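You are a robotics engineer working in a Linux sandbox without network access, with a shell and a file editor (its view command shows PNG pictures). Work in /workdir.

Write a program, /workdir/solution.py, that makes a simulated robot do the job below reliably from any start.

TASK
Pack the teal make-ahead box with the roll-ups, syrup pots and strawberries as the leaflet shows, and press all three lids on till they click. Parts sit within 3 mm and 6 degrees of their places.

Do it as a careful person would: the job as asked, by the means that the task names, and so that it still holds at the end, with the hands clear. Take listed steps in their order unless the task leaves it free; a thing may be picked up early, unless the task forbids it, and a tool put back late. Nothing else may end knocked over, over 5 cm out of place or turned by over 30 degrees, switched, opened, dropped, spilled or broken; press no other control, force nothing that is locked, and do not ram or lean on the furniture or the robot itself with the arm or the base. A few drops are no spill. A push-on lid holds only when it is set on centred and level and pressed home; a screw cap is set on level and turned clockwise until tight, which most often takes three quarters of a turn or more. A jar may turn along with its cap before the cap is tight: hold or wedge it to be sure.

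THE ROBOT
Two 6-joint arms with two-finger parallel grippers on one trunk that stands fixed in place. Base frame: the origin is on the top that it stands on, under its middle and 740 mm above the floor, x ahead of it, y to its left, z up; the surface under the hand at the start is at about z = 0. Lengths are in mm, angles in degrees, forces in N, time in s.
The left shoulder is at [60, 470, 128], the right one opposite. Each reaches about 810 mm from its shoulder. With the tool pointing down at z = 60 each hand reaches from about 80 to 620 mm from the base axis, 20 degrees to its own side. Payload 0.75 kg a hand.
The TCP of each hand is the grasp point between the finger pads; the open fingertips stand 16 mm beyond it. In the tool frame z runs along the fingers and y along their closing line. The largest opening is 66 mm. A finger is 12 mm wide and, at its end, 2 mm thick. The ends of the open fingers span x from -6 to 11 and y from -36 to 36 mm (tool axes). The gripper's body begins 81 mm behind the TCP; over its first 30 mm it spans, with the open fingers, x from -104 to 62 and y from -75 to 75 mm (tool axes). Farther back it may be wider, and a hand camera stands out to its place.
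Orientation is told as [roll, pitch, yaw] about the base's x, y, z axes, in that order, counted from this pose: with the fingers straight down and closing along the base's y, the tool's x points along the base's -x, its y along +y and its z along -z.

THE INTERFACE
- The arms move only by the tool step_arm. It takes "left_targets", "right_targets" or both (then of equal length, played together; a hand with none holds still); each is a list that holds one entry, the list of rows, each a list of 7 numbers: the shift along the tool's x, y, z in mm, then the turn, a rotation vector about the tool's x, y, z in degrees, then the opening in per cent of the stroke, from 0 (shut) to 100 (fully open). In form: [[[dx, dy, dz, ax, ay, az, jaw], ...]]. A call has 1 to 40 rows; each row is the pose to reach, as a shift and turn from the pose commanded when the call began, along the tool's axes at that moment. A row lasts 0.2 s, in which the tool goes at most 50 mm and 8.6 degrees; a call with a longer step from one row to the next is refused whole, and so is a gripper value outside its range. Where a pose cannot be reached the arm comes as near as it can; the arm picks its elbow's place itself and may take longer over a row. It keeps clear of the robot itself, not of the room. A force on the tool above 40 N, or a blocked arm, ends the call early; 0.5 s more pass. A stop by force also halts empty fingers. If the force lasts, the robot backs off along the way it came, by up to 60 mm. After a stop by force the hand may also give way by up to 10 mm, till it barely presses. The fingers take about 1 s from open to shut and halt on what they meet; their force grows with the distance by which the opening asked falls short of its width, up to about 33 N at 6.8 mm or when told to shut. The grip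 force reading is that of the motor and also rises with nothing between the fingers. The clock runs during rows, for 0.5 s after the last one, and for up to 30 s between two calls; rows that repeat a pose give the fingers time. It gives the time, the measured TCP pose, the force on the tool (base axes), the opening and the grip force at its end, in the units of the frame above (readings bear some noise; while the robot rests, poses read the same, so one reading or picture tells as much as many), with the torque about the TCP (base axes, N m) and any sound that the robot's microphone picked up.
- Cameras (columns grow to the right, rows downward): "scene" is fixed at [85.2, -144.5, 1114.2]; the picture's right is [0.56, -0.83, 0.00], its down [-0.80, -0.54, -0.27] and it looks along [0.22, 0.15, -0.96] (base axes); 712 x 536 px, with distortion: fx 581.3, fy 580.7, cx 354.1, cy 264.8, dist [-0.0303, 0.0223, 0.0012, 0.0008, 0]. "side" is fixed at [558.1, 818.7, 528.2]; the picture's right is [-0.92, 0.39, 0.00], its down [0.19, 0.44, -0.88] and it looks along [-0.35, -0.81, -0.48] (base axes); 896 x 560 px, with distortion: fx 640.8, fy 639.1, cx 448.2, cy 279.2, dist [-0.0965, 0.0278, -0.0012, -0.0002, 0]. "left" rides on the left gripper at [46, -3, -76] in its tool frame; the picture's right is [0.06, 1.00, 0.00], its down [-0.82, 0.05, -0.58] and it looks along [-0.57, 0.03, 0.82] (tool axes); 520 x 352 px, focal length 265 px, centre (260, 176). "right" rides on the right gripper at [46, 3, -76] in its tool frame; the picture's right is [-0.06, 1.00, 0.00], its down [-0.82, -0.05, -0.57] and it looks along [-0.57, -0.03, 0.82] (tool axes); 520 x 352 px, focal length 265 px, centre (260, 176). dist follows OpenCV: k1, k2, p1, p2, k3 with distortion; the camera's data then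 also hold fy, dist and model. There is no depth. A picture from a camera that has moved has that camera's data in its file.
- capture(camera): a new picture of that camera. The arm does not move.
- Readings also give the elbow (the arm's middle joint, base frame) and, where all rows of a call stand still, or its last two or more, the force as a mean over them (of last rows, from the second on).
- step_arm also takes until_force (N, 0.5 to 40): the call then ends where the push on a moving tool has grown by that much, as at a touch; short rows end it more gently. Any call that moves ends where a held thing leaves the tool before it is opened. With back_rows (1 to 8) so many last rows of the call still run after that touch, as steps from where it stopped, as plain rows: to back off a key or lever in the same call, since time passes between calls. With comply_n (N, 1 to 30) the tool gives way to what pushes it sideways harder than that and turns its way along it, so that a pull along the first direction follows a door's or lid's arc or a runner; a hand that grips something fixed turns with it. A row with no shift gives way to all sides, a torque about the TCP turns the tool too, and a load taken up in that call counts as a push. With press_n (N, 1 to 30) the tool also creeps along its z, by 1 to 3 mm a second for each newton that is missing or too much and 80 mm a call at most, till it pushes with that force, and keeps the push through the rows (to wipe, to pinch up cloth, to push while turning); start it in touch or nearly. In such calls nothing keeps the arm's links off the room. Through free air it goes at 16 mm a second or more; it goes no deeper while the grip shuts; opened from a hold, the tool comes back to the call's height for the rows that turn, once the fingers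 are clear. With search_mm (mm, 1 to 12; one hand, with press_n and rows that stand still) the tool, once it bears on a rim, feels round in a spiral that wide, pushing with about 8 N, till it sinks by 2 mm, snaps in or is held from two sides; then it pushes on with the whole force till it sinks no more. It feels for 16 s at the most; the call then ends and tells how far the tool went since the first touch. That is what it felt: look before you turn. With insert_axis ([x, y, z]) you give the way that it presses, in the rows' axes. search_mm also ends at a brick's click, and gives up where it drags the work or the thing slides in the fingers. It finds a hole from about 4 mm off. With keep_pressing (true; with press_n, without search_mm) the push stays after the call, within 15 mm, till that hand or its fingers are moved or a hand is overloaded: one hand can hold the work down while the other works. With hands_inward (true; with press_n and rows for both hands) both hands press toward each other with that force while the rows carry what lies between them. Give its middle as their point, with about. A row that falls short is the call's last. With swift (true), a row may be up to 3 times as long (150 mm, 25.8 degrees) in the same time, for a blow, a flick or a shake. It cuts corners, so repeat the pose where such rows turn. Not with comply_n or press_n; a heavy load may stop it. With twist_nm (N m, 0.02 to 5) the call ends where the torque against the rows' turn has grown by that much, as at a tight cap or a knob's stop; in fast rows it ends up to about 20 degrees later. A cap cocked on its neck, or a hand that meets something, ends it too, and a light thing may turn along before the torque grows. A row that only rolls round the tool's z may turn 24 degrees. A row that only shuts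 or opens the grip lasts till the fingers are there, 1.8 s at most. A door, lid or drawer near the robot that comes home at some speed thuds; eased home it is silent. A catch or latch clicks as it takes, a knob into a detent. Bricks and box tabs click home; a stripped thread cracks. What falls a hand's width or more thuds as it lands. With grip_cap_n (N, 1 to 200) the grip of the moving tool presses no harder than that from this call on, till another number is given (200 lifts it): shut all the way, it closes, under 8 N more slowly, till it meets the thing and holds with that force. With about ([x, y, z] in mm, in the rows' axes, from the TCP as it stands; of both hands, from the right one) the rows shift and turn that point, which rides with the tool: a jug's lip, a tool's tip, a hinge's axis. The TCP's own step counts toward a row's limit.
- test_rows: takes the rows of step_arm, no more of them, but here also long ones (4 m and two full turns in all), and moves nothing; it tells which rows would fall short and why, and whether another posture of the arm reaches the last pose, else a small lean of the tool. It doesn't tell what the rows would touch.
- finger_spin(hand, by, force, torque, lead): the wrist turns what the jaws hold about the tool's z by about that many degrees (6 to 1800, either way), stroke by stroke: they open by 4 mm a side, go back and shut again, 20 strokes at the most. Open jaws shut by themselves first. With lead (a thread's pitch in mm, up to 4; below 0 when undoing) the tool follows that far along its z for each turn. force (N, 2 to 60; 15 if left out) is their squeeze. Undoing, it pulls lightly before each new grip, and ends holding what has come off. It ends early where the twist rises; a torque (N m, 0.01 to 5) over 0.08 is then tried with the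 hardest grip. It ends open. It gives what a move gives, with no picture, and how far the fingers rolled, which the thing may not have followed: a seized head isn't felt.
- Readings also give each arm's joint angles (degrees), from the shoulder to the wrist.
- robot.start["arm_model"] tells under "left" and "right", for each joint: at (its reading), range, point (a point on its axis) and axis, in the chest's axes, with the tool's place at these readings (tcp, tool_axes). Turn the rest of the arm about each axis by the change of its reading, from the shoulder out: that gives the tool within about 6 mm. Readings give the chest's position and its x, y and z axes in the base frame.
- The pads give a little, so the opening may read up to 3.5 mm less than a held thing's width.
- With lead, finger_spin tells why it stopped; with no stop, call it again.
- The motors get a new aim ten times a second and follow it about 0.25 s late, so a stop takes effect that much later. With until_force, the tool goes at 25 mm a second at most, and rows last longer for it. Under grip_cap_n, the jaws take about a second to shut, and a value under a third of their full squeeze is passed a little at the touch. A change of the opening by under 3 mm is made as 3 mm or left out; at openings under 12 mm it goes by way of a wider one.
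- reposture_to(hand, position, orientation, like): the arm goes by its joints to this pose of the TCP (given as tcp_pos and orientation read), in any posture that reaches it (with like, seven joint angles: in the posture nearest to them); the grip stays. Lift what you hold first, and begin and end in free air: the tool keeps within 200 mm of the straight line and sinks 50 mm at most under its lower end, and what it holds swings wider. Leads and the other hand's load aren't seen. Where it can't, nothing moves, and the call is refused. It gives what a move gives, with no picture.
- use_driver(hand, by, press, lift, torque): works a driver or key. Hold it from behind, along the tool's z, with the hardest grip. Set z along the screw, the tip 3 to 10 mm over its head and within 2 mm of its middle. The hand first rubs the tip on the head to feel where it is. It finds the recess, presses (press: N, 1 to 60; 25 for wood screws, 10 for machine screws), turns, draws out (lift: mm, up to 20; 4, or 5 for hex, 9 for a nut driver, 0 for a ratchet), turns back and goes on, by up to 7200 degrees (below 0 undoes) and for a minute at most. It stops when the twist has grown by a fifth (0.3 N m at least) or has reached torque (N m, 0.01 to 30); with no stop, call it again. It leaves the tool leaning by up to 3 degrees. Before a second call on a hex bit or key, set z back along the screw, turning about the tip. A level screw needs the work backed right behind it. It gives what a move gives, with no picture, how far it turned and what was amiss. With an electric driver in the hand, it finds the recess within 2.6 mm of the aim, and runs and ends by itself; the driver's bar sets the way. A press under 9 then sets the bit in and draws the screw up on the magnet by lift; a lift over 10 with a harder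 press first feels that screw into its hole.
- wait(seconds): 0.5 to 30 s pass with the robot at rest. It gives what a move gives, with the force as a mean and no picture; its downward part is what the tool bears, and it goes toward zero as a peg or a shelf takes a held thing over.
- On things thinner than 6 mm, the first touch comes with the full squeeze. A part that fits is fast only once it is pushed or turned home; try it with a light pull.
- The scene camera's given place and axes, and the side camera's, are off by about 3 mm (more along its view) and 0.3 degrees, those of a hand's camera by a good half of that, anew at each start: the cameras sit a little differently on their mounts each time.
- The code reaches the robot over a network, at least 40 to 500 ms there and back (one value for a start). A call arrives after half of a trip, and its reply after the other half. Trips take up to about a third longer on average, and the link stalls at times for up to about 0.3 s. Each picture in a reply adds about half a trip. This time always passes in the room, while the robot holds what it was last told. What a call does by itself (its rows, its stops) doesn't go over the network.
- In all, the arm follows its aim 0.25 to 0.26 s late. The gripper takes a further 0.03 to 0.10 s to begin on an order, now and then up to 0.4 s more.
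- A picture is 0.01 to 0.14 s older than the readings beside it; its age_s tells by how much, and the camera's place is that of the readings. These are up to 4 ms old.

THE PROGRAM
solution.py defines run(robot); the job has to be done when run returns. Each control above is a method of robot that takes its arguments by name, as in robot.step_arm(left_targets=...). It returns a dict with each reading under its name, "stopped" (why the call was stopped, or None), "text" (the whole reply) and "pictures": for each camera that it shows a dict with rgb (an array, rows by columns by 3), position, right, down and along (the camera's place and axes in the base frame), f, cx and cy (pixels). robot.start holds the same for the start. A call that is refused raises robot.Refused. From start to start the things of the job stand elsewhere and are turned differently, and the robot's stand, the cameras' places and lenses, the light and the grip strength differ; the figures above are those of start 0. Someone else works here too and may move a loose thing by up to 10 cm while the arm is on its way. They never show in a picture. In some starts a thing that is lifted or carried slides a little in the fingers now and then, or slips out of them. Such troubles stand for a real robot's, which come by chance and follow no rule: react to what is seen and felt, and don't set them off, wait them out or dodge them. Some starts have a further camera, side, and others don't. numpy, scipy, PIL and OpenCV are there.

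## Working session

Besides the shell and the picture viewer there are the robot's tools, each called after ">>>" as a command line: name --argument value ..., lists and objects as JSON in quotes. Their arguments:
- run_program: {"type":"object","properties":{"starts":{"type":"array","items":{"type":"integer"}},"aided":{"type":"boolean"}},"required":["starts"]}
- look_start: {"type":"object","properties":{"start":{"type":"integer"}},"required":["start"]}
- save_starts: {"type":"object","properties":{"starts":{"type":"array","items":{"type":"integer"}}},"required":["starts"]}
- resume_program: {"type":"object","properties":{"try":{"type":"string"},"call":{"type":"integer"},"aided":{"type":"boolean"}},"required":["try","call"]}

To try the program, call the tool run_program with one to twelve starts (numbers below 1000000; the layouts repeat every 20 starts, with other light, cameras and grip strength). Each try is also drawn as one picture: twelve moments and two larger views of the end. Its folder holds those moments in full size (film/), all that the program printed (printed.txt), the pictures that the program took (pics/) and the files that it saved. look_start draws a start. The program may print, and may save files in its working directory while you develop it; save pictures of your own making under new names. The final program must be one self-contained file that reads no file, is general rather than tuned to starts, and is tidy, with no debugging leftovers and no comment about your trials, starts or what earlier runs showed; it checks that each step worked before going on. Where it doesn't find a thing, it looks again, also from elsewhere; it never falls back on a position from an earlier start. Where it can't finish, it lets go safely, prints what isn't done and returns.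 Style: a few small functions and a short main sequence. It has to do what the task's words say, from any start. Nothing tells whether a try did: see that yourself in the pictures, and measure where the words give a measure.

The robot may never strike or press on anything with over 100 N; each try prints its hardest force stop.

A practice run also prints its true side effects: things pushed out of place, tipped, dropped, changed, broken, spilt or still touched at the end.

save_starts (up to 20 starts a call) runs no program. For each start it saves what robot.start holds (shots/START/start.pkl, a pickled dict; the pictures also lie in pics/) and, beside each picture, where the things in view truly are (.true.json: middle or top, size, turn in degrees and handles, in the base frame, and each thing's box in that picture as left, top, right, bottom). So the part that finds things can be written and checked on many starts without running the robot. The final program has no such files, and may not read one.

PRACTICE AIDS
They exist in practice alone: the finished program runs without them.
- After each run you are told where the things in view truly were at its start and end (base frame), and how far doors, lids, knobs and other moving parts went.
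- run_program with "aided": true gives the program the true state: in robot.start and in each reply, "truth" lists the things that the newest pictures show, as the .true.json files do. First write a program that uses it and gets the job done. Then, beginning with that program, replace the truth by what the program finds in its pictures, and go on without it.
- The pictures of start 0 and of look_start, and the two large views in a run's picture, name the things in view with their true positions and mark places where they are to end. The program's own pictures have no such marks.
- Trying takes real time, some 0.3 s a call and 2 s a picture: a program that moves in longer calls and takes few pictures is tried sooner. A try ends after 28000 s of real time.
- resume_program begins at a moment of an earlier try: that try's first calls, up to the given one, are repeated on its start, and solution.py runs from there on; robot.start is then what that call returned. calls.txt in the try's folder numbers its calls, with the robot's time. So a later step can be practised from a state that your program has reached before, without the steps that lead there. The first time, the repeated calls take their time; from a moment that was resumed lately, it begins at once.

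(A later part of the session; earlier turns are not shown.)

```bash
cd /workdir; cat dev/src/c_parts.py dev/src/d_belief.py
```

```text
# ---------------------------------------------------------------- the parts
# A part's origin is the middle of its underside, a roll-up's is on its axis.
# The box's x points to its pot end.

SIGNS = (-1, 1)
TRAY_FLOOR = 4.3


def box_solids():
    solids = wall(rounded(114.8, 93, 6.8, [(-3.2, 0), (0, 3.2), (0, 55.2), (-0.8, 56), (-2.2, 56),
                                           (-3, 55.2), (-3, 0.5)]))
    ring = wall(rounded(21.65, 21.65, 21.65, [(0, 1), (0, 10.9), (-2.15, 10.9), (-2.15, 1)], 4))
    for s in SIGNS:
        solids += [block((17, 58), (s * y - 1.43, s * y + 1.43), (1, 13)) for y in (20.55, 73.55)]
        solids += [block((56.6, 59.4), (s * 19.4, s * 74.7), (1, 13.01))]
        solids += [block((9 + k * 2.6, 9 + k * 5.45), (s * 83.3, s * 91), (1, 42.5)) for k in SIGNS]
        solids += [block((106, 113), (s * 2.6, s * 5.45), (1, 42.5))]
        solids += [piece + (83.5, s * 47, 0) for piece in ring]
    return solids + [block((-112.3, 112.3), (-90.5, 90.5), (0.6, 3))]


def divider_solids(half, ribs):
    plate = np.r_[block((4.7 - half, half - 4.7), (-2, 2), [0]), block((-half, half), (-2, 2), (4.7, 46))]
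    return [plate] + [block((s * 2.6, s * 5.5), (-6, 6), (0.2, 38.5)) for s in SIGNS if ribs]


def rack_solids():
    solids = [block((-54, 54), (-86, 86), (0, 3)), block((-29.8, 29.8), (-1.8, 1.8), (1, 40))]
    for s in SIGNS:
        for k in SIGNS:
            solids += [block((s * 50.9, s * 53.9), (k * 12, k * 79), (1, 12))]
            solids += [block((s * 31.2, s * 36.9), (k * y - 1.85, k * y + 1.85), (1, 15))
                       for y in (10.5, 41.65, 48.6, 79.7)]
    return solids


def roll_solids():
    profile = [(10.7, -47.6), (12.8, -44.8), (12.8, 44.8), (10.7, 47.6)]
    return [lathe(profile)[:, [2, 0, 1]]]


def pot_solids():
    collar = rounded(21.4, 21.4, 21.4, [(0, 26.5), (0, 33), (-1.9, 33), (-1.9, 26.5)], 6)
    return [lathe([(18.3, 0), (19.4, 26.6)])] + wall(collar)


def berry_solids():
    profile = [(7.4, -18.5), (11.1, -17.5), (15.1, -12), (16.6, -5), (15.4, 2), (13.2, 9), (9.7, 16),
               (5.6, 22), (1.5, 23.6)]
    lying = level(-0.5, -0.3, 14.2, -9.3) @ pose(turn=(0, 24.2, 0))
    return [carried(lying, lathe(profile, 24)[:, [2, 0, 1]])]


def handle_solids():
    return [np.vstack(rounded(34.8, 7.8, 2, [(0, 12), (0, 25.3), (-1.7, 27)], 2))]


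def tray_solids():
    rim = [(-1, 0), (0, 3), (0, 9.5), (-1, 10.5), (-2.5, 10.5), (-3.5, 9.5), (-4, 0.2)]
    return wall(rounded(160, 155, 14, rim)) + [np.vstack(rounded(158, 153, 12, [(0, 0.1), (0, TRAY_FLOOR)]))]


def both_fingers(finger, opening):
    return [(np.array(finger) + (0, opening / 2, 0)) * (1, s, 1) for s in SIGNS]


PAD = (3, 0, 16)          # the middle of the fingertips, in the tool's frame
FINGER_OUTLINE = [(8.75, 0, 16), (-1.5, 0, 16), (23.2, 36.7, -60), (-29.85, 7.9, -62)]
FINGER = np.r_[block((-1.5, 8.75), (0, 1.5), [16]), block((-18, 18), (1, 18.5), [-24]),
               block((-28, 29), (2.5, 26), [-48]), block((-22, 22), (3, 26), [-78])]
HAND = [block((-22, 22), (-75, 75), (-105, -78.5)), block((-35, 25), (-30, 30), (-240, -100)),
        block((-104, -30), (-32, 32), (-150, -101))]
CAMERA = block((30, 70), (-24, 24), (-100, -62))
HAND_SKIN = Shape(HAND + [CAMERA], 25).points


@lru_cache
def hand_shape(opening):
    return Shape(both_fingers(FINGER, opening) + HAND + [CAMERA], 5)


def contrast(more, less, gain):
    """A tint that tells how much the colour channels 'more' outweigh the channels 'less'."""
    def tint(colours):
        a, b = colours[..., more].mean(-1), colours[..., less].mean(-1)
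        return gain * (a - b) / (a + b + 20)
    return tint


def teal(colours):
    return np.clip(contrast([1, 2], [0], 5)(colours), -0.1, 1)


def white(colours):
    return np.log(colours.min(-1) + 20)


def syrupy(colours):
    return white(colours) + 1.2 * RED(colours)


def golden(colours):
    red, green, blue = np.moveaxis(colours, -1, 0)
    hue = (green - blue) / (abs(red - blue) + 3) + 0.3 * blue / (red + 5)
    return np.clip(np.minimum(WARM(colours), 7.5 * (hue - 0.45)), -0.3, 2)


def yellow(colours):
    red, green, blue = np.moveaxis(colours, -1, 0)
    return np.clip(4 * np.minimum(2 * green - red - blue, red - blue) / (green + 20), -0.1, 2.5)


def black(colours):
    return np.clip((110 - colours.max(-1)) / 50, 0, 1)


WARM, COOL, RED = contrast([0], [2], 2.5), contrast([2], [0], 4), contrast([0], [1], 2.5)
TEAL_RANGE = ((160, 200), (0.36, 2), (20, 999))
WHITE_RANGE = ((-99, 999), (-1, 0.36), (105, 999))
ROUND, HALVES = range(0, 360, 15), (0, 180)


@dataclass(eq=False)
class Kind:
    """A kind of thing: how it looks, and how it is held."""

    name: str
    count: int
    solids: list
    tint: object              # a function of colour that falls across its silhouette
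    colour: tuple             # bounds of hue, saturation and value
    coloured: int = 1         # so many of the first solids show that colour
    clear: tuple = ()         # further solids, which are milky and show no sure outline
    turns: tuple = HALVES     # the turns about z that leave it the same
    twins: tuple = (0,)       # the turns at which it looks much alike
    holds: tuple = ()         # x, y, z where the fingers may close on it, and the yaw of their closing line from y
    past: float = 0           # how far the fingertips go past that point
    width: float = 0          # between the fingers
    squeeze: float = 200      # N
    leans: tuple = ((0, 0),)  # how the tool may lean, sideways and backward
    soft: bool = False        # it flattens in the grip
    vague: float = 0          # the share by which its size may seem to differ
    swing: tuple = (0.3, 2.5, 0.3)  # how far it is apt to turn between the fingers, in the tool's axes
    axes: tuple = (0, 2)      # those of its axes whose direction can be seen

    def __post_init__(self):
        self.shape = Shape(self.solids)
        self.body = Shape([*self.solids, *self.clear]) if self.clear else self.shape
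        self.bottom, self.top = self.body.bounds[[0, -1], 2]

    def doubt(self, shift, rise, tilt):
        """A covariance of its pose, with a yaw that moves its ends about as far as the shift."""
        yaw = 0 if self.turns is ROUND else np.degrees(0.8 * shift / abs(self.shape.bounds[:, :2]).max())
        return variances(shift, shift, rise, tilt, tilt, yaw + 0.1)

    def grips(self):
        """The poses in which the tool can hold it, apart from those that its symmetry gives."""
        spins = HALVES if len(self.turns) == 1 else [0]
        return [level(*hold) @ level(yaw=spin) @ pose(turn=(*lean, 0)) @ DOWN
                @ pose((-PAD[0], 0, self.past - PAD[2]))
                for hold, spin, lean in product(self.holds, spins, self.leans)]

    def fills(self, opening):
        """Whether fingers that have shut to this opening hold it."""
        return max(1.5, self.width - 8) < opening < self.width + 3


TRAY = Kind("tray", 2, tray_solids(), COOL, ((-99, 999), (-1, 0.35), (35, 999)), coloured=16, twins=(0, 90))
BOX = Kind("box", 1, box_solids(), teal, TEAL_RANGE, coloured=16, turns=(0,), twins=HALVES,
           holds=[(-113.3, 0, 42, 90), (-14, 91.5, 42), (-14, -91.5, 42)], past=12, width=3, swing=(3, 3, 1))
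LID = Kind("box lid", 1, handle_solids(), teal, TEAL_RANGE,
           clear=[block((-118.5, 118.5), (-96.5, 96.5), (0, 12))],
           holds=[(0, 0, 21)], past=4, width=15.6, leans=[(0, lean) for lean in (0, -14, 14)])
RACK = Kind("rack", 1, rack_solids(), WARM, ((17, 31), (0.5, 2), (90, 999)),
            holds=[(0, 0, 30)], past=10, width=3.6)
LONG = Kind("long divider", 1, divider_solids(88.5, True), white, WHITE_RANGE,
            holds=[(0, 0, 32)], past=6, width=12)
SHORT = Kind("short divider", 1, divider_solids(50, False), white, WHITE_RANGE,
             holds=[(0, 0, 37)], past=10, width=4)
ROLL = Kind("roll-up", 4, roll_solids(), golden, ((27, 40), (0.56, 2), (40, 999)), axes=(0,),
            holds=[(-12, 0, 0)], past=5, width=25.6, squeeze=4, soft=True, vague=0.015,
            leans=[(lean, 0) for lean in (0, -11, 11, -17, 17)])
CAP = Kind("pot lid", 2, [lathe([(24.1, 0), (24.1, 10.5)])], yellow, ((39, 62), (0.52, 2), (60, 999)),
           turns=ROUND, axes=(2,), holds=[(0, 0, 6)], past=3.5, width=48, squeeze=8,
           leans=[(0, lean) for lean in (0, 12, 24)])
BERRY = Kind("strawberry", 2, berry_solids(), RED, ((-15, 12), (0.5, 2), (30, 999)),
             turns=(0,), twins=range(0, 360, 30), axes=(0,),
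             holds=[(0, 0, 11, 90)], past=4.5, width=43, squeeze=5, swing=(1, 0, 1), vague=0.025,
             leans=[(0, lean) for lean in (0, -10, 10)])
POT = Kind("syrup pot", 2, pot_solids(), syrupy, ((10, 29), (0.45, 2), (40, 210)), turns=ROUND, axes=(2,),
           holds=[(0, 0, 29.5)], past=7, width=42, squeeze=8)
KINDS = [TRAY, BOX, LID, RACK, ROLL, CAP, BERRY, LONG, SHORT, POT]


# ---------------------------------------------------------------- what is where

class Belief:
    """A Kalman filter over the poses of cameras and things and the errors of the arms."""

    def __init__(self):
        self.links, self.doubt = [], np.zeros((0, 0))

    def add(self, link, doubt):
        self.links.append(link)
        self.doubt = block_diag(self.doubt, doubt)
        return slice(len(self.doubt) - len(doubt), len(self.doubt))

    def between(self, camera, thing):
        """The thing's pose in the camera, its slopes in the filter's state, and its covariance."""
        place = thing.place()
        J = thing.slopes(place) - camera.slopes(place)
        T = inv(camera.place()) @ place
        shake = adjoint(inv(T)) @ variances(0.2, 0.2, 0.3, 0.05, 0.05, 0.05) @ adjoint(inv(T)).T
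        misfit = variances(*[norm(T[:3, 3]) / 1200] * 3, 0.1, 0.1, 0.1)
        misfit[:3, :3] += np.outer(inv(T)[:3, 3], inv(T)[:3, 3]) * thing.vague ** 2
        return T, J, J @ self.doubt @ J.T + shake + misfit

    def update(self, camera, thing, fit):
        so_far = np.zeros(len(self.doubt))
        for _ in range(3):
            T, J, spread = self.between(camera, thing)
            gain = self.doubt @ J.T @ inv(np.eye(6) + fit.information @ spread)
            total = gain @ (fit.information @ (twist(inv(T) @ fit.pose) + J @ so_far) + fit.pull)
            for link in self.links:
                link.correct((total - so_far)[link.span])
            so_far = total
        self.doubt -= gain @ fit.information @ J @ self.doubt
        self.doubt = (self.doubt + self.doubt.T) / 2


class Link:
    """A frame with an uncertain pose, fixed in the room or riding on a parent link."""

    def __init__(self, belief, T, doubt, parent=None, vague=0):
        self.belief, self.pose, self.parent, self.vague = belief, T, parent, vague
        self.span = belief.add(self, doubt)

    def place(self):
        return self.parent.place() @ self.pose if self.parent else self.pose

    def ancestors(self):
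        return [self.parent, *self.parent.ancestors()] if self.parent else []

    def own_slopes(self):
        return np.eye(6)

    def slopes(self, frame):
        """How a frame that rides on this link moves with the filter's state."""
        J = self.parent.slopes(frame) if self.parent else np.zeros((6, len(self.belief.doubt)))
        J[:, self.span] = adjoint(inv(frame) @ self.place()) @ self.own_slopes()
        return J

    def correct(self, step):
        self.pose = nudged(self.pose, step)

    def loosen(self, doubt):
        self.belief.doubt[self.span, self.span] += doubt

    def restart(self, T, doubt, parent=None):
        self.pose, self.parent = T, parent
        self.belief.doubt[self.span] = self.belief.doubt[:, self.span] = 0
        self.loosen(doubt)
```

```bash
cd /workdir; cat dev/src/e_arm.py dev/src/f_room.py
```

```text
# ---------------------------------------------------------------- the arms

SHOULDERS = {"left": (60, 470, 128), "right": (60, -470, 128)}
JOINTS = [((0, 0, 0), 2), ((0, 0, 0), 1), ((59.55, 0, 300), 1),
          ((0, 0, 200), 2), ((0, 0, 100), 1), ((0, 0, 104.8), 2)]
MASSES = [(0.8, (0, 0, 0)), (0.8, (20, 0, 210)), (0.32, (0, 0, 105)),
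          (0.41, (0, 0, 50)), (0.12, (0, 0, 45)), (0.8, (10, 0, 0))]
WRIST = 199.8             # from the wrist's middle to the TCP
REACH = 604               # from the shoulder to the wrist's middle
STROKE = 66


class Setback(Exception):
    """A step went wrong and may be tried again."""


class Stuck(Exception):
    """The job cannot go on."""


def joint_frames(side, angles):
    """The frames of the six joints, and last that of the tool."""
    frames = [pose(SHOULDERS[side])]
    for angle, (offset, axis) in zip(angles, JOINTS):
        frames.append(frames[-1] @ pose(offset, np.eye(3)[axis] * angle))
    return frames[1:] + [frames[-1] @ pose((0, 0, 95))]


def wrist_of(side, tool):
    return tool[:3, 3] - WRIST * tool[:3, 2] - SHOULDERS[side]


def joint_angles(side, tool):
    wrist = wrist_of(side, tool)
    upper, fore, crank = np.hypot(59.55, 300), 300, np.arctan2(59.55, 300)
    bend = np.arccos(np.clip((wrist @ wrist - upper ** 2 - fore ** 2) / (2 * upper * fore), -1, 1))
    waist = np.arctan2(wrist[1], wrist[0])
    shoulder = (np.arctan2(norm(wrist[:2]), wrist[2]) - crank
                - np.arctan2(fore * np.sin(bend), upper + fore * np.cos(bend)))
    forearm = Rotation.from_euler("ZY", [waist, shoulder + bend + crank]).as_matrix()
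    hand = Rotation.from_matrix(forearm.T @ tool[:3, :3]).as_euler("ZYZ")
    return np.degrees([waist, shoulder, bend + crank, *hand])


def gravity_torques(frames):
    centres = np.array([carried(frame, centre) for frame, (_, centre) in zip(frames, MASSES)])
    weights = np.outer([mass for mass, _ in MASSES], (0, 0, -9.81e-3))
    return np.array([frames[j][:3, axis] @ np.cross(centres[j:] - frames[j][:3, 3], weights[j:]).sum(0)
                     for j, (_, axis) in enumerate(JOINTS)])


class Arm(Link):
    """An arm whose link is its tool's true pose.

    Its errors are six joint offsets, three joints' sag under gravity and its base's shift.
    It commands each joint ahead of its goal by what friction will hold back.
    """

    def __init__(self, robot, side, belief):
        self.robot, self.side = robot, side
        self.errors = np.r_[np.zeros(6), -0.06, -0.08, -0.2, np.zeros(3)]
        super().__init__(belief, None, variances(1.5, 1.5, 1.5, 3, 2, 2.5, 0.05, 0.08, 0.2, 2, 1.5, 1.8))
        self.read(robot.start)
        self.mount = inv(self.read_pose) @ View(robot.start["pictures"][side]).told_pose
        self.aim, self.jaw, self.clicked = self.read_pose, STROKE, False
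        self.way = np.zeros(6)                      # how each joint turned last, from -1 to 1
        self.friction = np.array([0.08, 0.25, 0.45, 0.18, 0.2, 0.16])
        self.lag_doubt = np.array([variances(1, s) for s in (0.04, 0.25, 0.15, 0.05, 0.06, 0.05)])

    def read(self, reply):
        turn = Rotation.from_euler("xyz", reply[self.side + "_orientation"], degrees=True)
        self.opening = reply[self.side + "_opening"]
        self.take_reading(pose(reply[self.side + "_tcp_pos"], turn.as_rotvec(degrees=True)) @ DOWN)

    def take_reading(self, tool):
        self.read_pose, self.angles = tool, joint_angles(self.side, tool)
        self.torques = gravity_torques(joint_frames(self.side, self.angles))
        self.correct(0)

    def bias(self, torques):
        return self.errors[:6] + np.r_[0, self.errors[6:9], 0, 0] * torques

    def correct(self, step):
        self.errors = self.errors + step
        self.frames = joint_frames(self.side, self.angles + self.bias(self.torques))
        self.pose = pose(self.errors[9:]) @ self.frames[-1]

    def own_slopes(self):
        back = inv(self.frames[-1])
        turns = np.array([adjoint(back @ frame)[:, 3 + axis]
                          for frame, (_, axis) in zip(self.frames, JOINTS)]).T
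        return np.c_[turns, (turns * self.torques)[:, 1:4], adjoint(back)[:, :3]]

    def readings_for(self, tool):
        """The joint readings at which the tool truly has this pose, and the torques there."""
        angles = joint_angles(self.side, pose(-self.errors[9:]) @ tool)
        torques = gravity_torques(joint_frames(self.side, angles))
        return angles - self.bias(torques), torques

    def strain(self, tool):
        """Grows as a pose comes nearer to the arm's limits, the trunk or a side wall; 1 is too near."""
        angles = self.readings_for(tool)[0]
        frames, shoulder = joint_frames(self.side, angles), SHOULDERS[self.side]
        knuckles = carried(frames[-1], block((-28, 28), (-58, 58), [-50]))
        limits = [(norm(wrist_of(self.side, tool)) - 400) / 200,
                  (170 - norm((knuckles - shoulder)[:, :2], axis=1).min()) / 66,
                  (105 - norm(carried(tool, HAND_SKIN)[:, :2], axis=1).min()) / 50,
                  (abs(carried(frames[1], (0, 0, 300))[1]) - abs(shoulder[1])) / 110,
                  (angles[4] - 60) / 62, abs(angles[3]) / 150, abs(angles[5]) / 168]
        return norm(np.maximum(limits, 0), 12)

    def within_reach(self, tool):
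        wrist = wrist_of(self.side, tool)
        return pose(wrist * min(0, REACH / norm(wrist) - 1)) @ tool

    def lead(self, torques):
        sag = np.array([0, 0.45 - 0.15 * torques[1], -0.3, 0, 0, 0])
        return sag + self.way * (self.friction + [0, 0.08 * abs(torques[1]), 0, 0, 0, 0])

    def learn_lag(self, travel):
        """After a free move: corrects the friction and what the robot is taken to aim at."""
        aimed = joint_angles(self.side, self.aim)
        for j, miss in enumerate(aimed - self.angles - self.lead(self.torques)):
            doubt, slopes = self.lag_doubt[j], np.array([1, self.way[j]])
            doubt[0, 0] += 0.08 ** 2 + (0.3 * min(travel / 200, 1)) ** 2 + 25 * (abs(miss) > 1.2)
            gain = doubt @ slopes / (slopes @ doubt @ slopes + 0.13 ** 2)
            doubt -= np.outer(gain, slopes @ doubt)
            aimed[j] -= gain[0] * miss
            self.friction[j] += gain[1] * miss
        self.aim = joint_frames(self.side, aimed)[-1]

    def route(self, goals, pace):
        """Tool poses through the goals, with the wrist swinging round the shoulder and rolling the way it can."""
        here, poses = self.pose, []
        for goal in goals:
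            spin = wrap(heading(goal) - heading(here))
            a, b = joint_angles(self.side, here), joint_angles(self.side, goal)
            spin += 360 * np.round(((b[0] - b[5]) - (a[0] - a[5]) - spin) / 360)
            lean = twist(inv(level(yaw=spin) @ here) @ goal)[3:]
            shift = goal[:3, 3] - here[:3, 3]
            first, last = (complex(*wrist_of(self.side, T)[:2]) for T in (here, goal))
            n = int(max(norm(shift) / pace, (abs(spin) + norm(lean)) / 6)) + 1
            for part in np.arange(1, n + 1) / n:
                between = level(yaw=spin * part) @ here @ pose(turn=lean * part)
                between[2, 3] = here[2, 3] + shift[2] * part
                wrist = first * (last / first) ** part
                between[:2, 3] += (wrist.real, wrist.imag) - wrist_of(self.side, between)[:2]
                poses.append(between)
            here = goal
        return poses

    def send(self, aims, **options):
        """Commands these poses one after the other, in as many calls as it takes."""
        steps, aims = [], [self.within_reach(aim) for aim in aims]
        for last, aim in zip([self.aim] + aims, aims):
            step = twist(inv(last) @ aim)
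            n = int(max(norm(step[:3]) / 48, norm(step[3:]) / 8.3)) + 1
            steps += [nudged(last, step * k / n) for k in range(1, n + 1)]
        for k in range(0, len(steps), 40):
            rows = [[*twist(inv(self.aim) @ aim).tolist(), 100 * self.jaw / STROKE] for aim in steps[k:k + 40]]
            try:
                reply = self.robot.step_arm(**{self.side + "_targets": [rows]}, **options)
            except self.robot.Refused as reason:
                raise Setback(reason) from reason
            self.read(reply)
            self.clicked |= any(word in str(reply.get("heard")) for word in ("snap", "click"))
            self.aim = self.read_pose if reply["stopped"] else steps[k:k + 40][-1]
            if reply["stopped"]:
                self.lag_doubt[:, 0, 0] += 1
                raise Setback(reply["stopped"])

    def move(self, *goals, pace=30, touch=False, **options):
        """Takes the tool through these true poses; with touch, it may be held up on the way."""
        start, last, aims = self.pose, self.angles, []
        for tool in self.route(goals, pace):
            angles, torques = self.readings_for(tool)
            self.way, last = np.clip(self.way + (angles - last) / 0.1, -1, 1), angles
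            aims.append(joint_frames(self.side, angles + self.lead(torques))[-1])
        self.send(aims + aims[-1:], **options)
        travel = norm(twist(inv(start) @ self.pose) * (1, 1, 1, 2, 2, 2))
        self.loosen(variances(*[0.02] * 6, 0, 0, 0, 0.1, 0.1, 0.1) * travel / 100)
        if not touch:
            self.learn_lag(travel)

    def miss(self, goal):
        return self.pose[:3, 3] - goal[:3, 3]

    def settle(self, goal):
        """Creeps through free air to within a millimetre of a pose."""
        for _ in range(3):
            if norm(self.miss(goal) * (1, 1, 0.5)) > 1:
                self.move(goal, pace=3)

    def travel(self, goal, height=100, **options):
        """Goes to a pose, crossing the table no lower than this height."""
        z = max(height, min(self.pose[2, 3], goal[2, 3]))
        self.move(*[raised(T, z - T[2, 3]) for T in (self.pose, goal) if T[2, 3] < z - 3], goal, **options)
        if norm(self.miss(goal)) > 6:
            self.move(goal, **options)
        if norm(self.miss(goal)) > 10:
            raise Setback(f"the {self.side} hand falls short")

    def draw_back(self, distance):
        """Backs out of a contact along the tool's axis, and finds out what the robot then aims at."""
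        self.send([self.aim @ pose((0, 0, -distance * part / 6)) for part in (1, 2, 3, 4, 5, 6, 6)])
        self.way[1:3] = -1
        self.learn_lag(300)

    def set_jaw(self, jaw, **options):
        self.jaw = float(np.clip(jaw, 0, STROKE))
        self.send([self.aim] * 2, **options)

    def viewpoint(self, target, yaw, slant, distance):
        """The tool pose whose camera looks at a point along the heading yaw, slant off the plumb line."""
        camera = level(*target, yaw) @ pose(turn=(0, -slant, 0)) @ pose((0, 0, distance))
        return camera @ pose(turn=(0, 23, 0)) @ DOWN @ pose(-self.mount[:3, 3])

    def overview(self, target, swerve=0, slant=30, distance=320):
        """An easy viewpoint on a point, about this far round from the line from the shoulder to it."""
        x, y, _ = np.subtract(target, SHOULDERS[self.side])
        yaw = np.degrees(np.arctan2(y, x)) + swerve
        return min((self.viewpoint(target, yaw + more, slant, distance) for more in (0, -30, 30, -70, 70)),
                   key=lambda tool: max(self.strain(tool), 0.8))

    def park(self):
        out = np.sign(SHOULDERS[self.side][1])
        self.travel(level(250, 490 * out, 250, -50 * out) @ DOWN)


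# ---------------------------------------------------------------- looking

Shot = namedtuple("Shot", "camera view hands")


class Thing(Link):
    def __init__(self, belief, kind):
        super().__init__(belief, level(300), np.zeros((6, 6)), vague=kind.vague)
        self.kind, self.known = kind, False
        self.slacks = []          # covariances of what may befall it unseen, the likeliest first
        self.rough = False        # only the scene camera has told its place
        self.origin = None        # where it was taken from
        self.bound = []           # where it was being taken to
        self.spurned = []         # the tool poses that have failed to fetch it

    def rest(self, place, doubt, parent=None):
        """Takes it to stand free at about this place in the room."""
        self.restart(inv(parent.place()) @ place if parent else place, doubt, parent)
        self.slacks = [self.kind.doubt(5, 0, 0)]
        if self.kind is not BOX and not parent:
            self.slacks.append(self.kind.doubt(5, 4, 5))

    def lose(self):
        self.rest(self.place(), np.zeros((6, 6)))
        self.known = False

    def span_z(self):
        """The heights of its lowest and its highest point."""
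        heights = carried(self.place(), np.vstack(self.kind.body.corners))[:, 2]
        return heights.min(), heights.max()

    def covers(self, place):
        """Whether a place lies within its bounds, seen from above."""
        return (abs((inv(self.place()) @ place)[:2, 3]) < self.kind.body.bounds[-1, :2]).all()

    def overlaps(self, place, other):
        """Whether at this place its middle would be within the bounds of a thing that cannot bear it."""
        bearers = [TRAY] + [BOX, RACK] * (self.origin is not None) + [POT] * (self.kind is CAP)
        if self in other.ancestors() or other.kind in bearers and other.kind is not self.kind:
            return False
        middle, bounds = carried(inv(other.place()) @ place, self.kind.shape.bounds.mean(0)), other.kind.body.bounds
        return (abs(middle - bounds.mean(0)) < np.ptp(bounds, axis=0) / 2 + 5).all()

    def hold(self, arm, grip):
        """Takes it to be centred between the fingers, which have closed at about this grip."""
        kind, pinch = self.kind, adjoint(grip @ pose(PAD) @ level(z=-self.kind.past))
        off = twist(inv(arm.place()) @ self.place() @ grip) * (1, 0, 1, 0, 1, 0)
        doubt = variances(0.7, 0.2, 0.7, 0.4, 1, 0.3 if kind.squeeze > 10 else 1)
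        self.restart(nudged(np.eye(4), off) @ inv(grip), pinch @ doubt @ pinch.T, arm)
        self.slacks = [pinch @ variances(4.5, 0.3, 5.5, *np.multiply(kind.swing, k)) @ pinch.T for k in (1, 3)]

    def held(self):
        return isinstance(self.parent, Arm)

    def shape(self):
        """Its shape, flattened if it is soft and between the fingers."""
        if not (self.kind.soft and self.held()):
            return self.kind.shape
        flat, turn = np.clip(self.parent.opening / self.kind.width, 0.7, 1), self.pose[:3, :3]
        return Shape([solid @ turn.T * (1, flat, flat ** -0.5) @ turn for solid in self.kind.solids])


class Room:
    """The robot, its cameras and the things round it."""

    def __init__(self, robot):
        self.robot, self.belief = robot, Belief()
        self.arms = {side: Arm(robot, side, self.belief) for side in SHOULDERS}
        self.cameras = {side: Link(self.belief, arm.mount, variances(2, 2, 2.5, 0.25, 0.25, 0.25), arm)
                        for side, arm in self.arms.items()}
        self.cameras["scene"] = Link(self.belief, View(robot.start["pictures"]["scene"]).told_pose,
                                     variances(0, 0, 10, 0, 0, 0))
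        self.things = [Thing(self.belief, kind) for kind in KINDS for _ in range(kind.count)]
        self.box = next(thing for thing in self.things if thing.kind is BOX)
        self.shots = {}           # the newest of each camera

    def other(self, arm):
        return next(other for other in self.arms.values() if other is not arm)

    def load(self, arm):
        return next((thing for thing in self.things if thing.parent is arm), None)

    def clicked(self):
        return any(arm.clicked for arm in self.arms.values())

    def known(self, but=None):
        return [thing for thing in self.things if thing.known and thing is not but]

    def capture(self, name):
        view = View(self.robot.capture(camera=name)["pictures"][name])
        if name in self.arms:
            self.arms[name].take_reading(view.told_pose @ inv(self.arms[name].mount))
        hands = [(arm, Shape(both_fingers(FINGER, arm.opening) + HAND, 100)) for arm in self.arms.values()]
        self.shots[name] = Shot(self.cameras[name], view, hands)
        return self.shots[name]

    def calibrate_mount(self, side):
        """The open fingers show how a hand's camera sits on its mount."""
        arm, shot = self.arms[side], self.capture(side)
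        fingers = Link(self.belief, np.eye(4), np.zeros((6, 6)), arm)
        T, _, doubt = self.belief.between(shot.camera, fingers)
        fit = match(shot.view, Shape(both_fingers(FINGER_OUTLINE, arm.opening)), black, T, doubt)
        if fit and fit.share > 0.6:
            self.belief.update(shot.camera, fingers, fit)

    def fit(self, shot, thing, slack=0):
        back = inv(shot.camera.place())
        covers = [(other.kind.body, back @ other.place(), 0.7) for other in self.known(but=thing)]
        covers += [(shape, back @ arm.place(), 1.0) for arm, shape in shot.hands]
        T, _, doubt = self.belief.between(shot.camera, thing)
        return match(shot.view, thing.shape(), thing.kind.tint, T, doubt + slack, covers)

    def measure(self, shot, thing, slacks=()):
        """True if a thing is seen, False if it is plainly missing, else None.

        It is taken to have moved within the first slack if that fits clearly better,
        and within a later one only if nothing else fits.
        """
        best, taken = self.fit(shot, thing), 0
        if best is None:
            return None
        seen = best.share > 0.5 and best.surprise < 20
        for slack in slacks:
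            fit = self.fit(shot, thing, slack)
            gain = fit and min(50, best.length / 3.3) * (fit.score - best.score) - (fit.surprise - best.surprise) / 2
            if fit and fit.share > 0.62 and fit.score > 0.5 and gain > 6:
                best, taken, seen = fit, slack, True
            if seen:
                break
        if not seen:
            return False if best.share < 0.35 and best.score < 0.5 else None
        thing.loosen(taken + thing.rough * thing.kind.doubt(30, 0, 0))
        thing.rough = False
        self.belief.update(shot.camera, thing, best)
        return True

    def look(self, name, *focus):
        """Measures what a camera sees and seeks the lost things in focus; tells what was seen."""
        shot, seen = self.capture(name), {}
        for thing in sorted(self.known(), key=lambda t: (t is not self.box, t in focus[-1:], t not in focus)):
            if name in self.arms and thing.kind is not TRAY:
                seen[thing] = self.measure(shot, thing, thing.slacks if thing in focus else ())
        for kind in KINDS:
            lost = [thing for thing in focus if thing.kind is kind and not thing.known]
            places = likely_places(shot.view, shot.camera.place(), kind) if lost else []
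            for thing in lost:
                seen[thing] = self.seek(shot, thing, places)
        return seen

    def standing(self, kind, x, y, yaw):
        """The pose of a thing that stands here on the table, a tray or the box."""
        floor = 0
        for other in self.known():
            if other.kind is TRAY and other.covers(level(x, y)):
                floor = TRAY_FLOOR
        if self.box.known and self.box.covers(level(x, y)):
            floor = 49 if kind is LID else 4
        return level(x, y, floor * (1.7 if kind is ROLL else 1) - kind.bottom, yaw)

    def clearance(self, shape, T, but):
        """How near a shape at T comes to the things in the room."""
        gaps = [15]
        for thing in self.known(but):
            body, there = thing.kind.body, inv(thing.place()) @ T
            if but not in thing.ancestors():
                gaps += [body.gap(carried(there, shape.points)), shape.gap(carried(inv(there), body.points))]
        return min(gaps)

    def seek(self, shot, thing, places):
        """Tries a lost thing at these places and where it was bound, and keeps the place that fits best."""
        kind, last, found = thing.kind, thing.place(), []
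        doubt = kind.doubt(5, 2.5 if kind is ROLL else 0.4, 0.2)
        if thing is self.box and thing.origin is not None:
            places = [place for place in places if abs(wrap(place[2] - heading(last))) < 90]
        for guess in [self.standing(kind, *place) for place in places] + thing.bound:
            thing.rest(guess, doubt)
            fit = self.fit(shot, thing)
            if fit and max(fit.share, fit.score) > 0.55:
                place = upright(shot.camera.place() @ fit.pose, guess[2, 3])
                if not any(thing.overlaps(place, other) for other in self.known()):
                    found.append((fit.score, place))
        if not found:
            thing.rest(last, doubt)
            return False
        place = max(found, key=lambda entry: entry[0])[1]
        thing.rest(place, doubt, self.box if self.box.known and self.box.covers(place) else None)
        thing.known, thing.rough = True, kind is not BOX
        if shot.camera.parent:
            self.measure(shot, thing)
        return True
```

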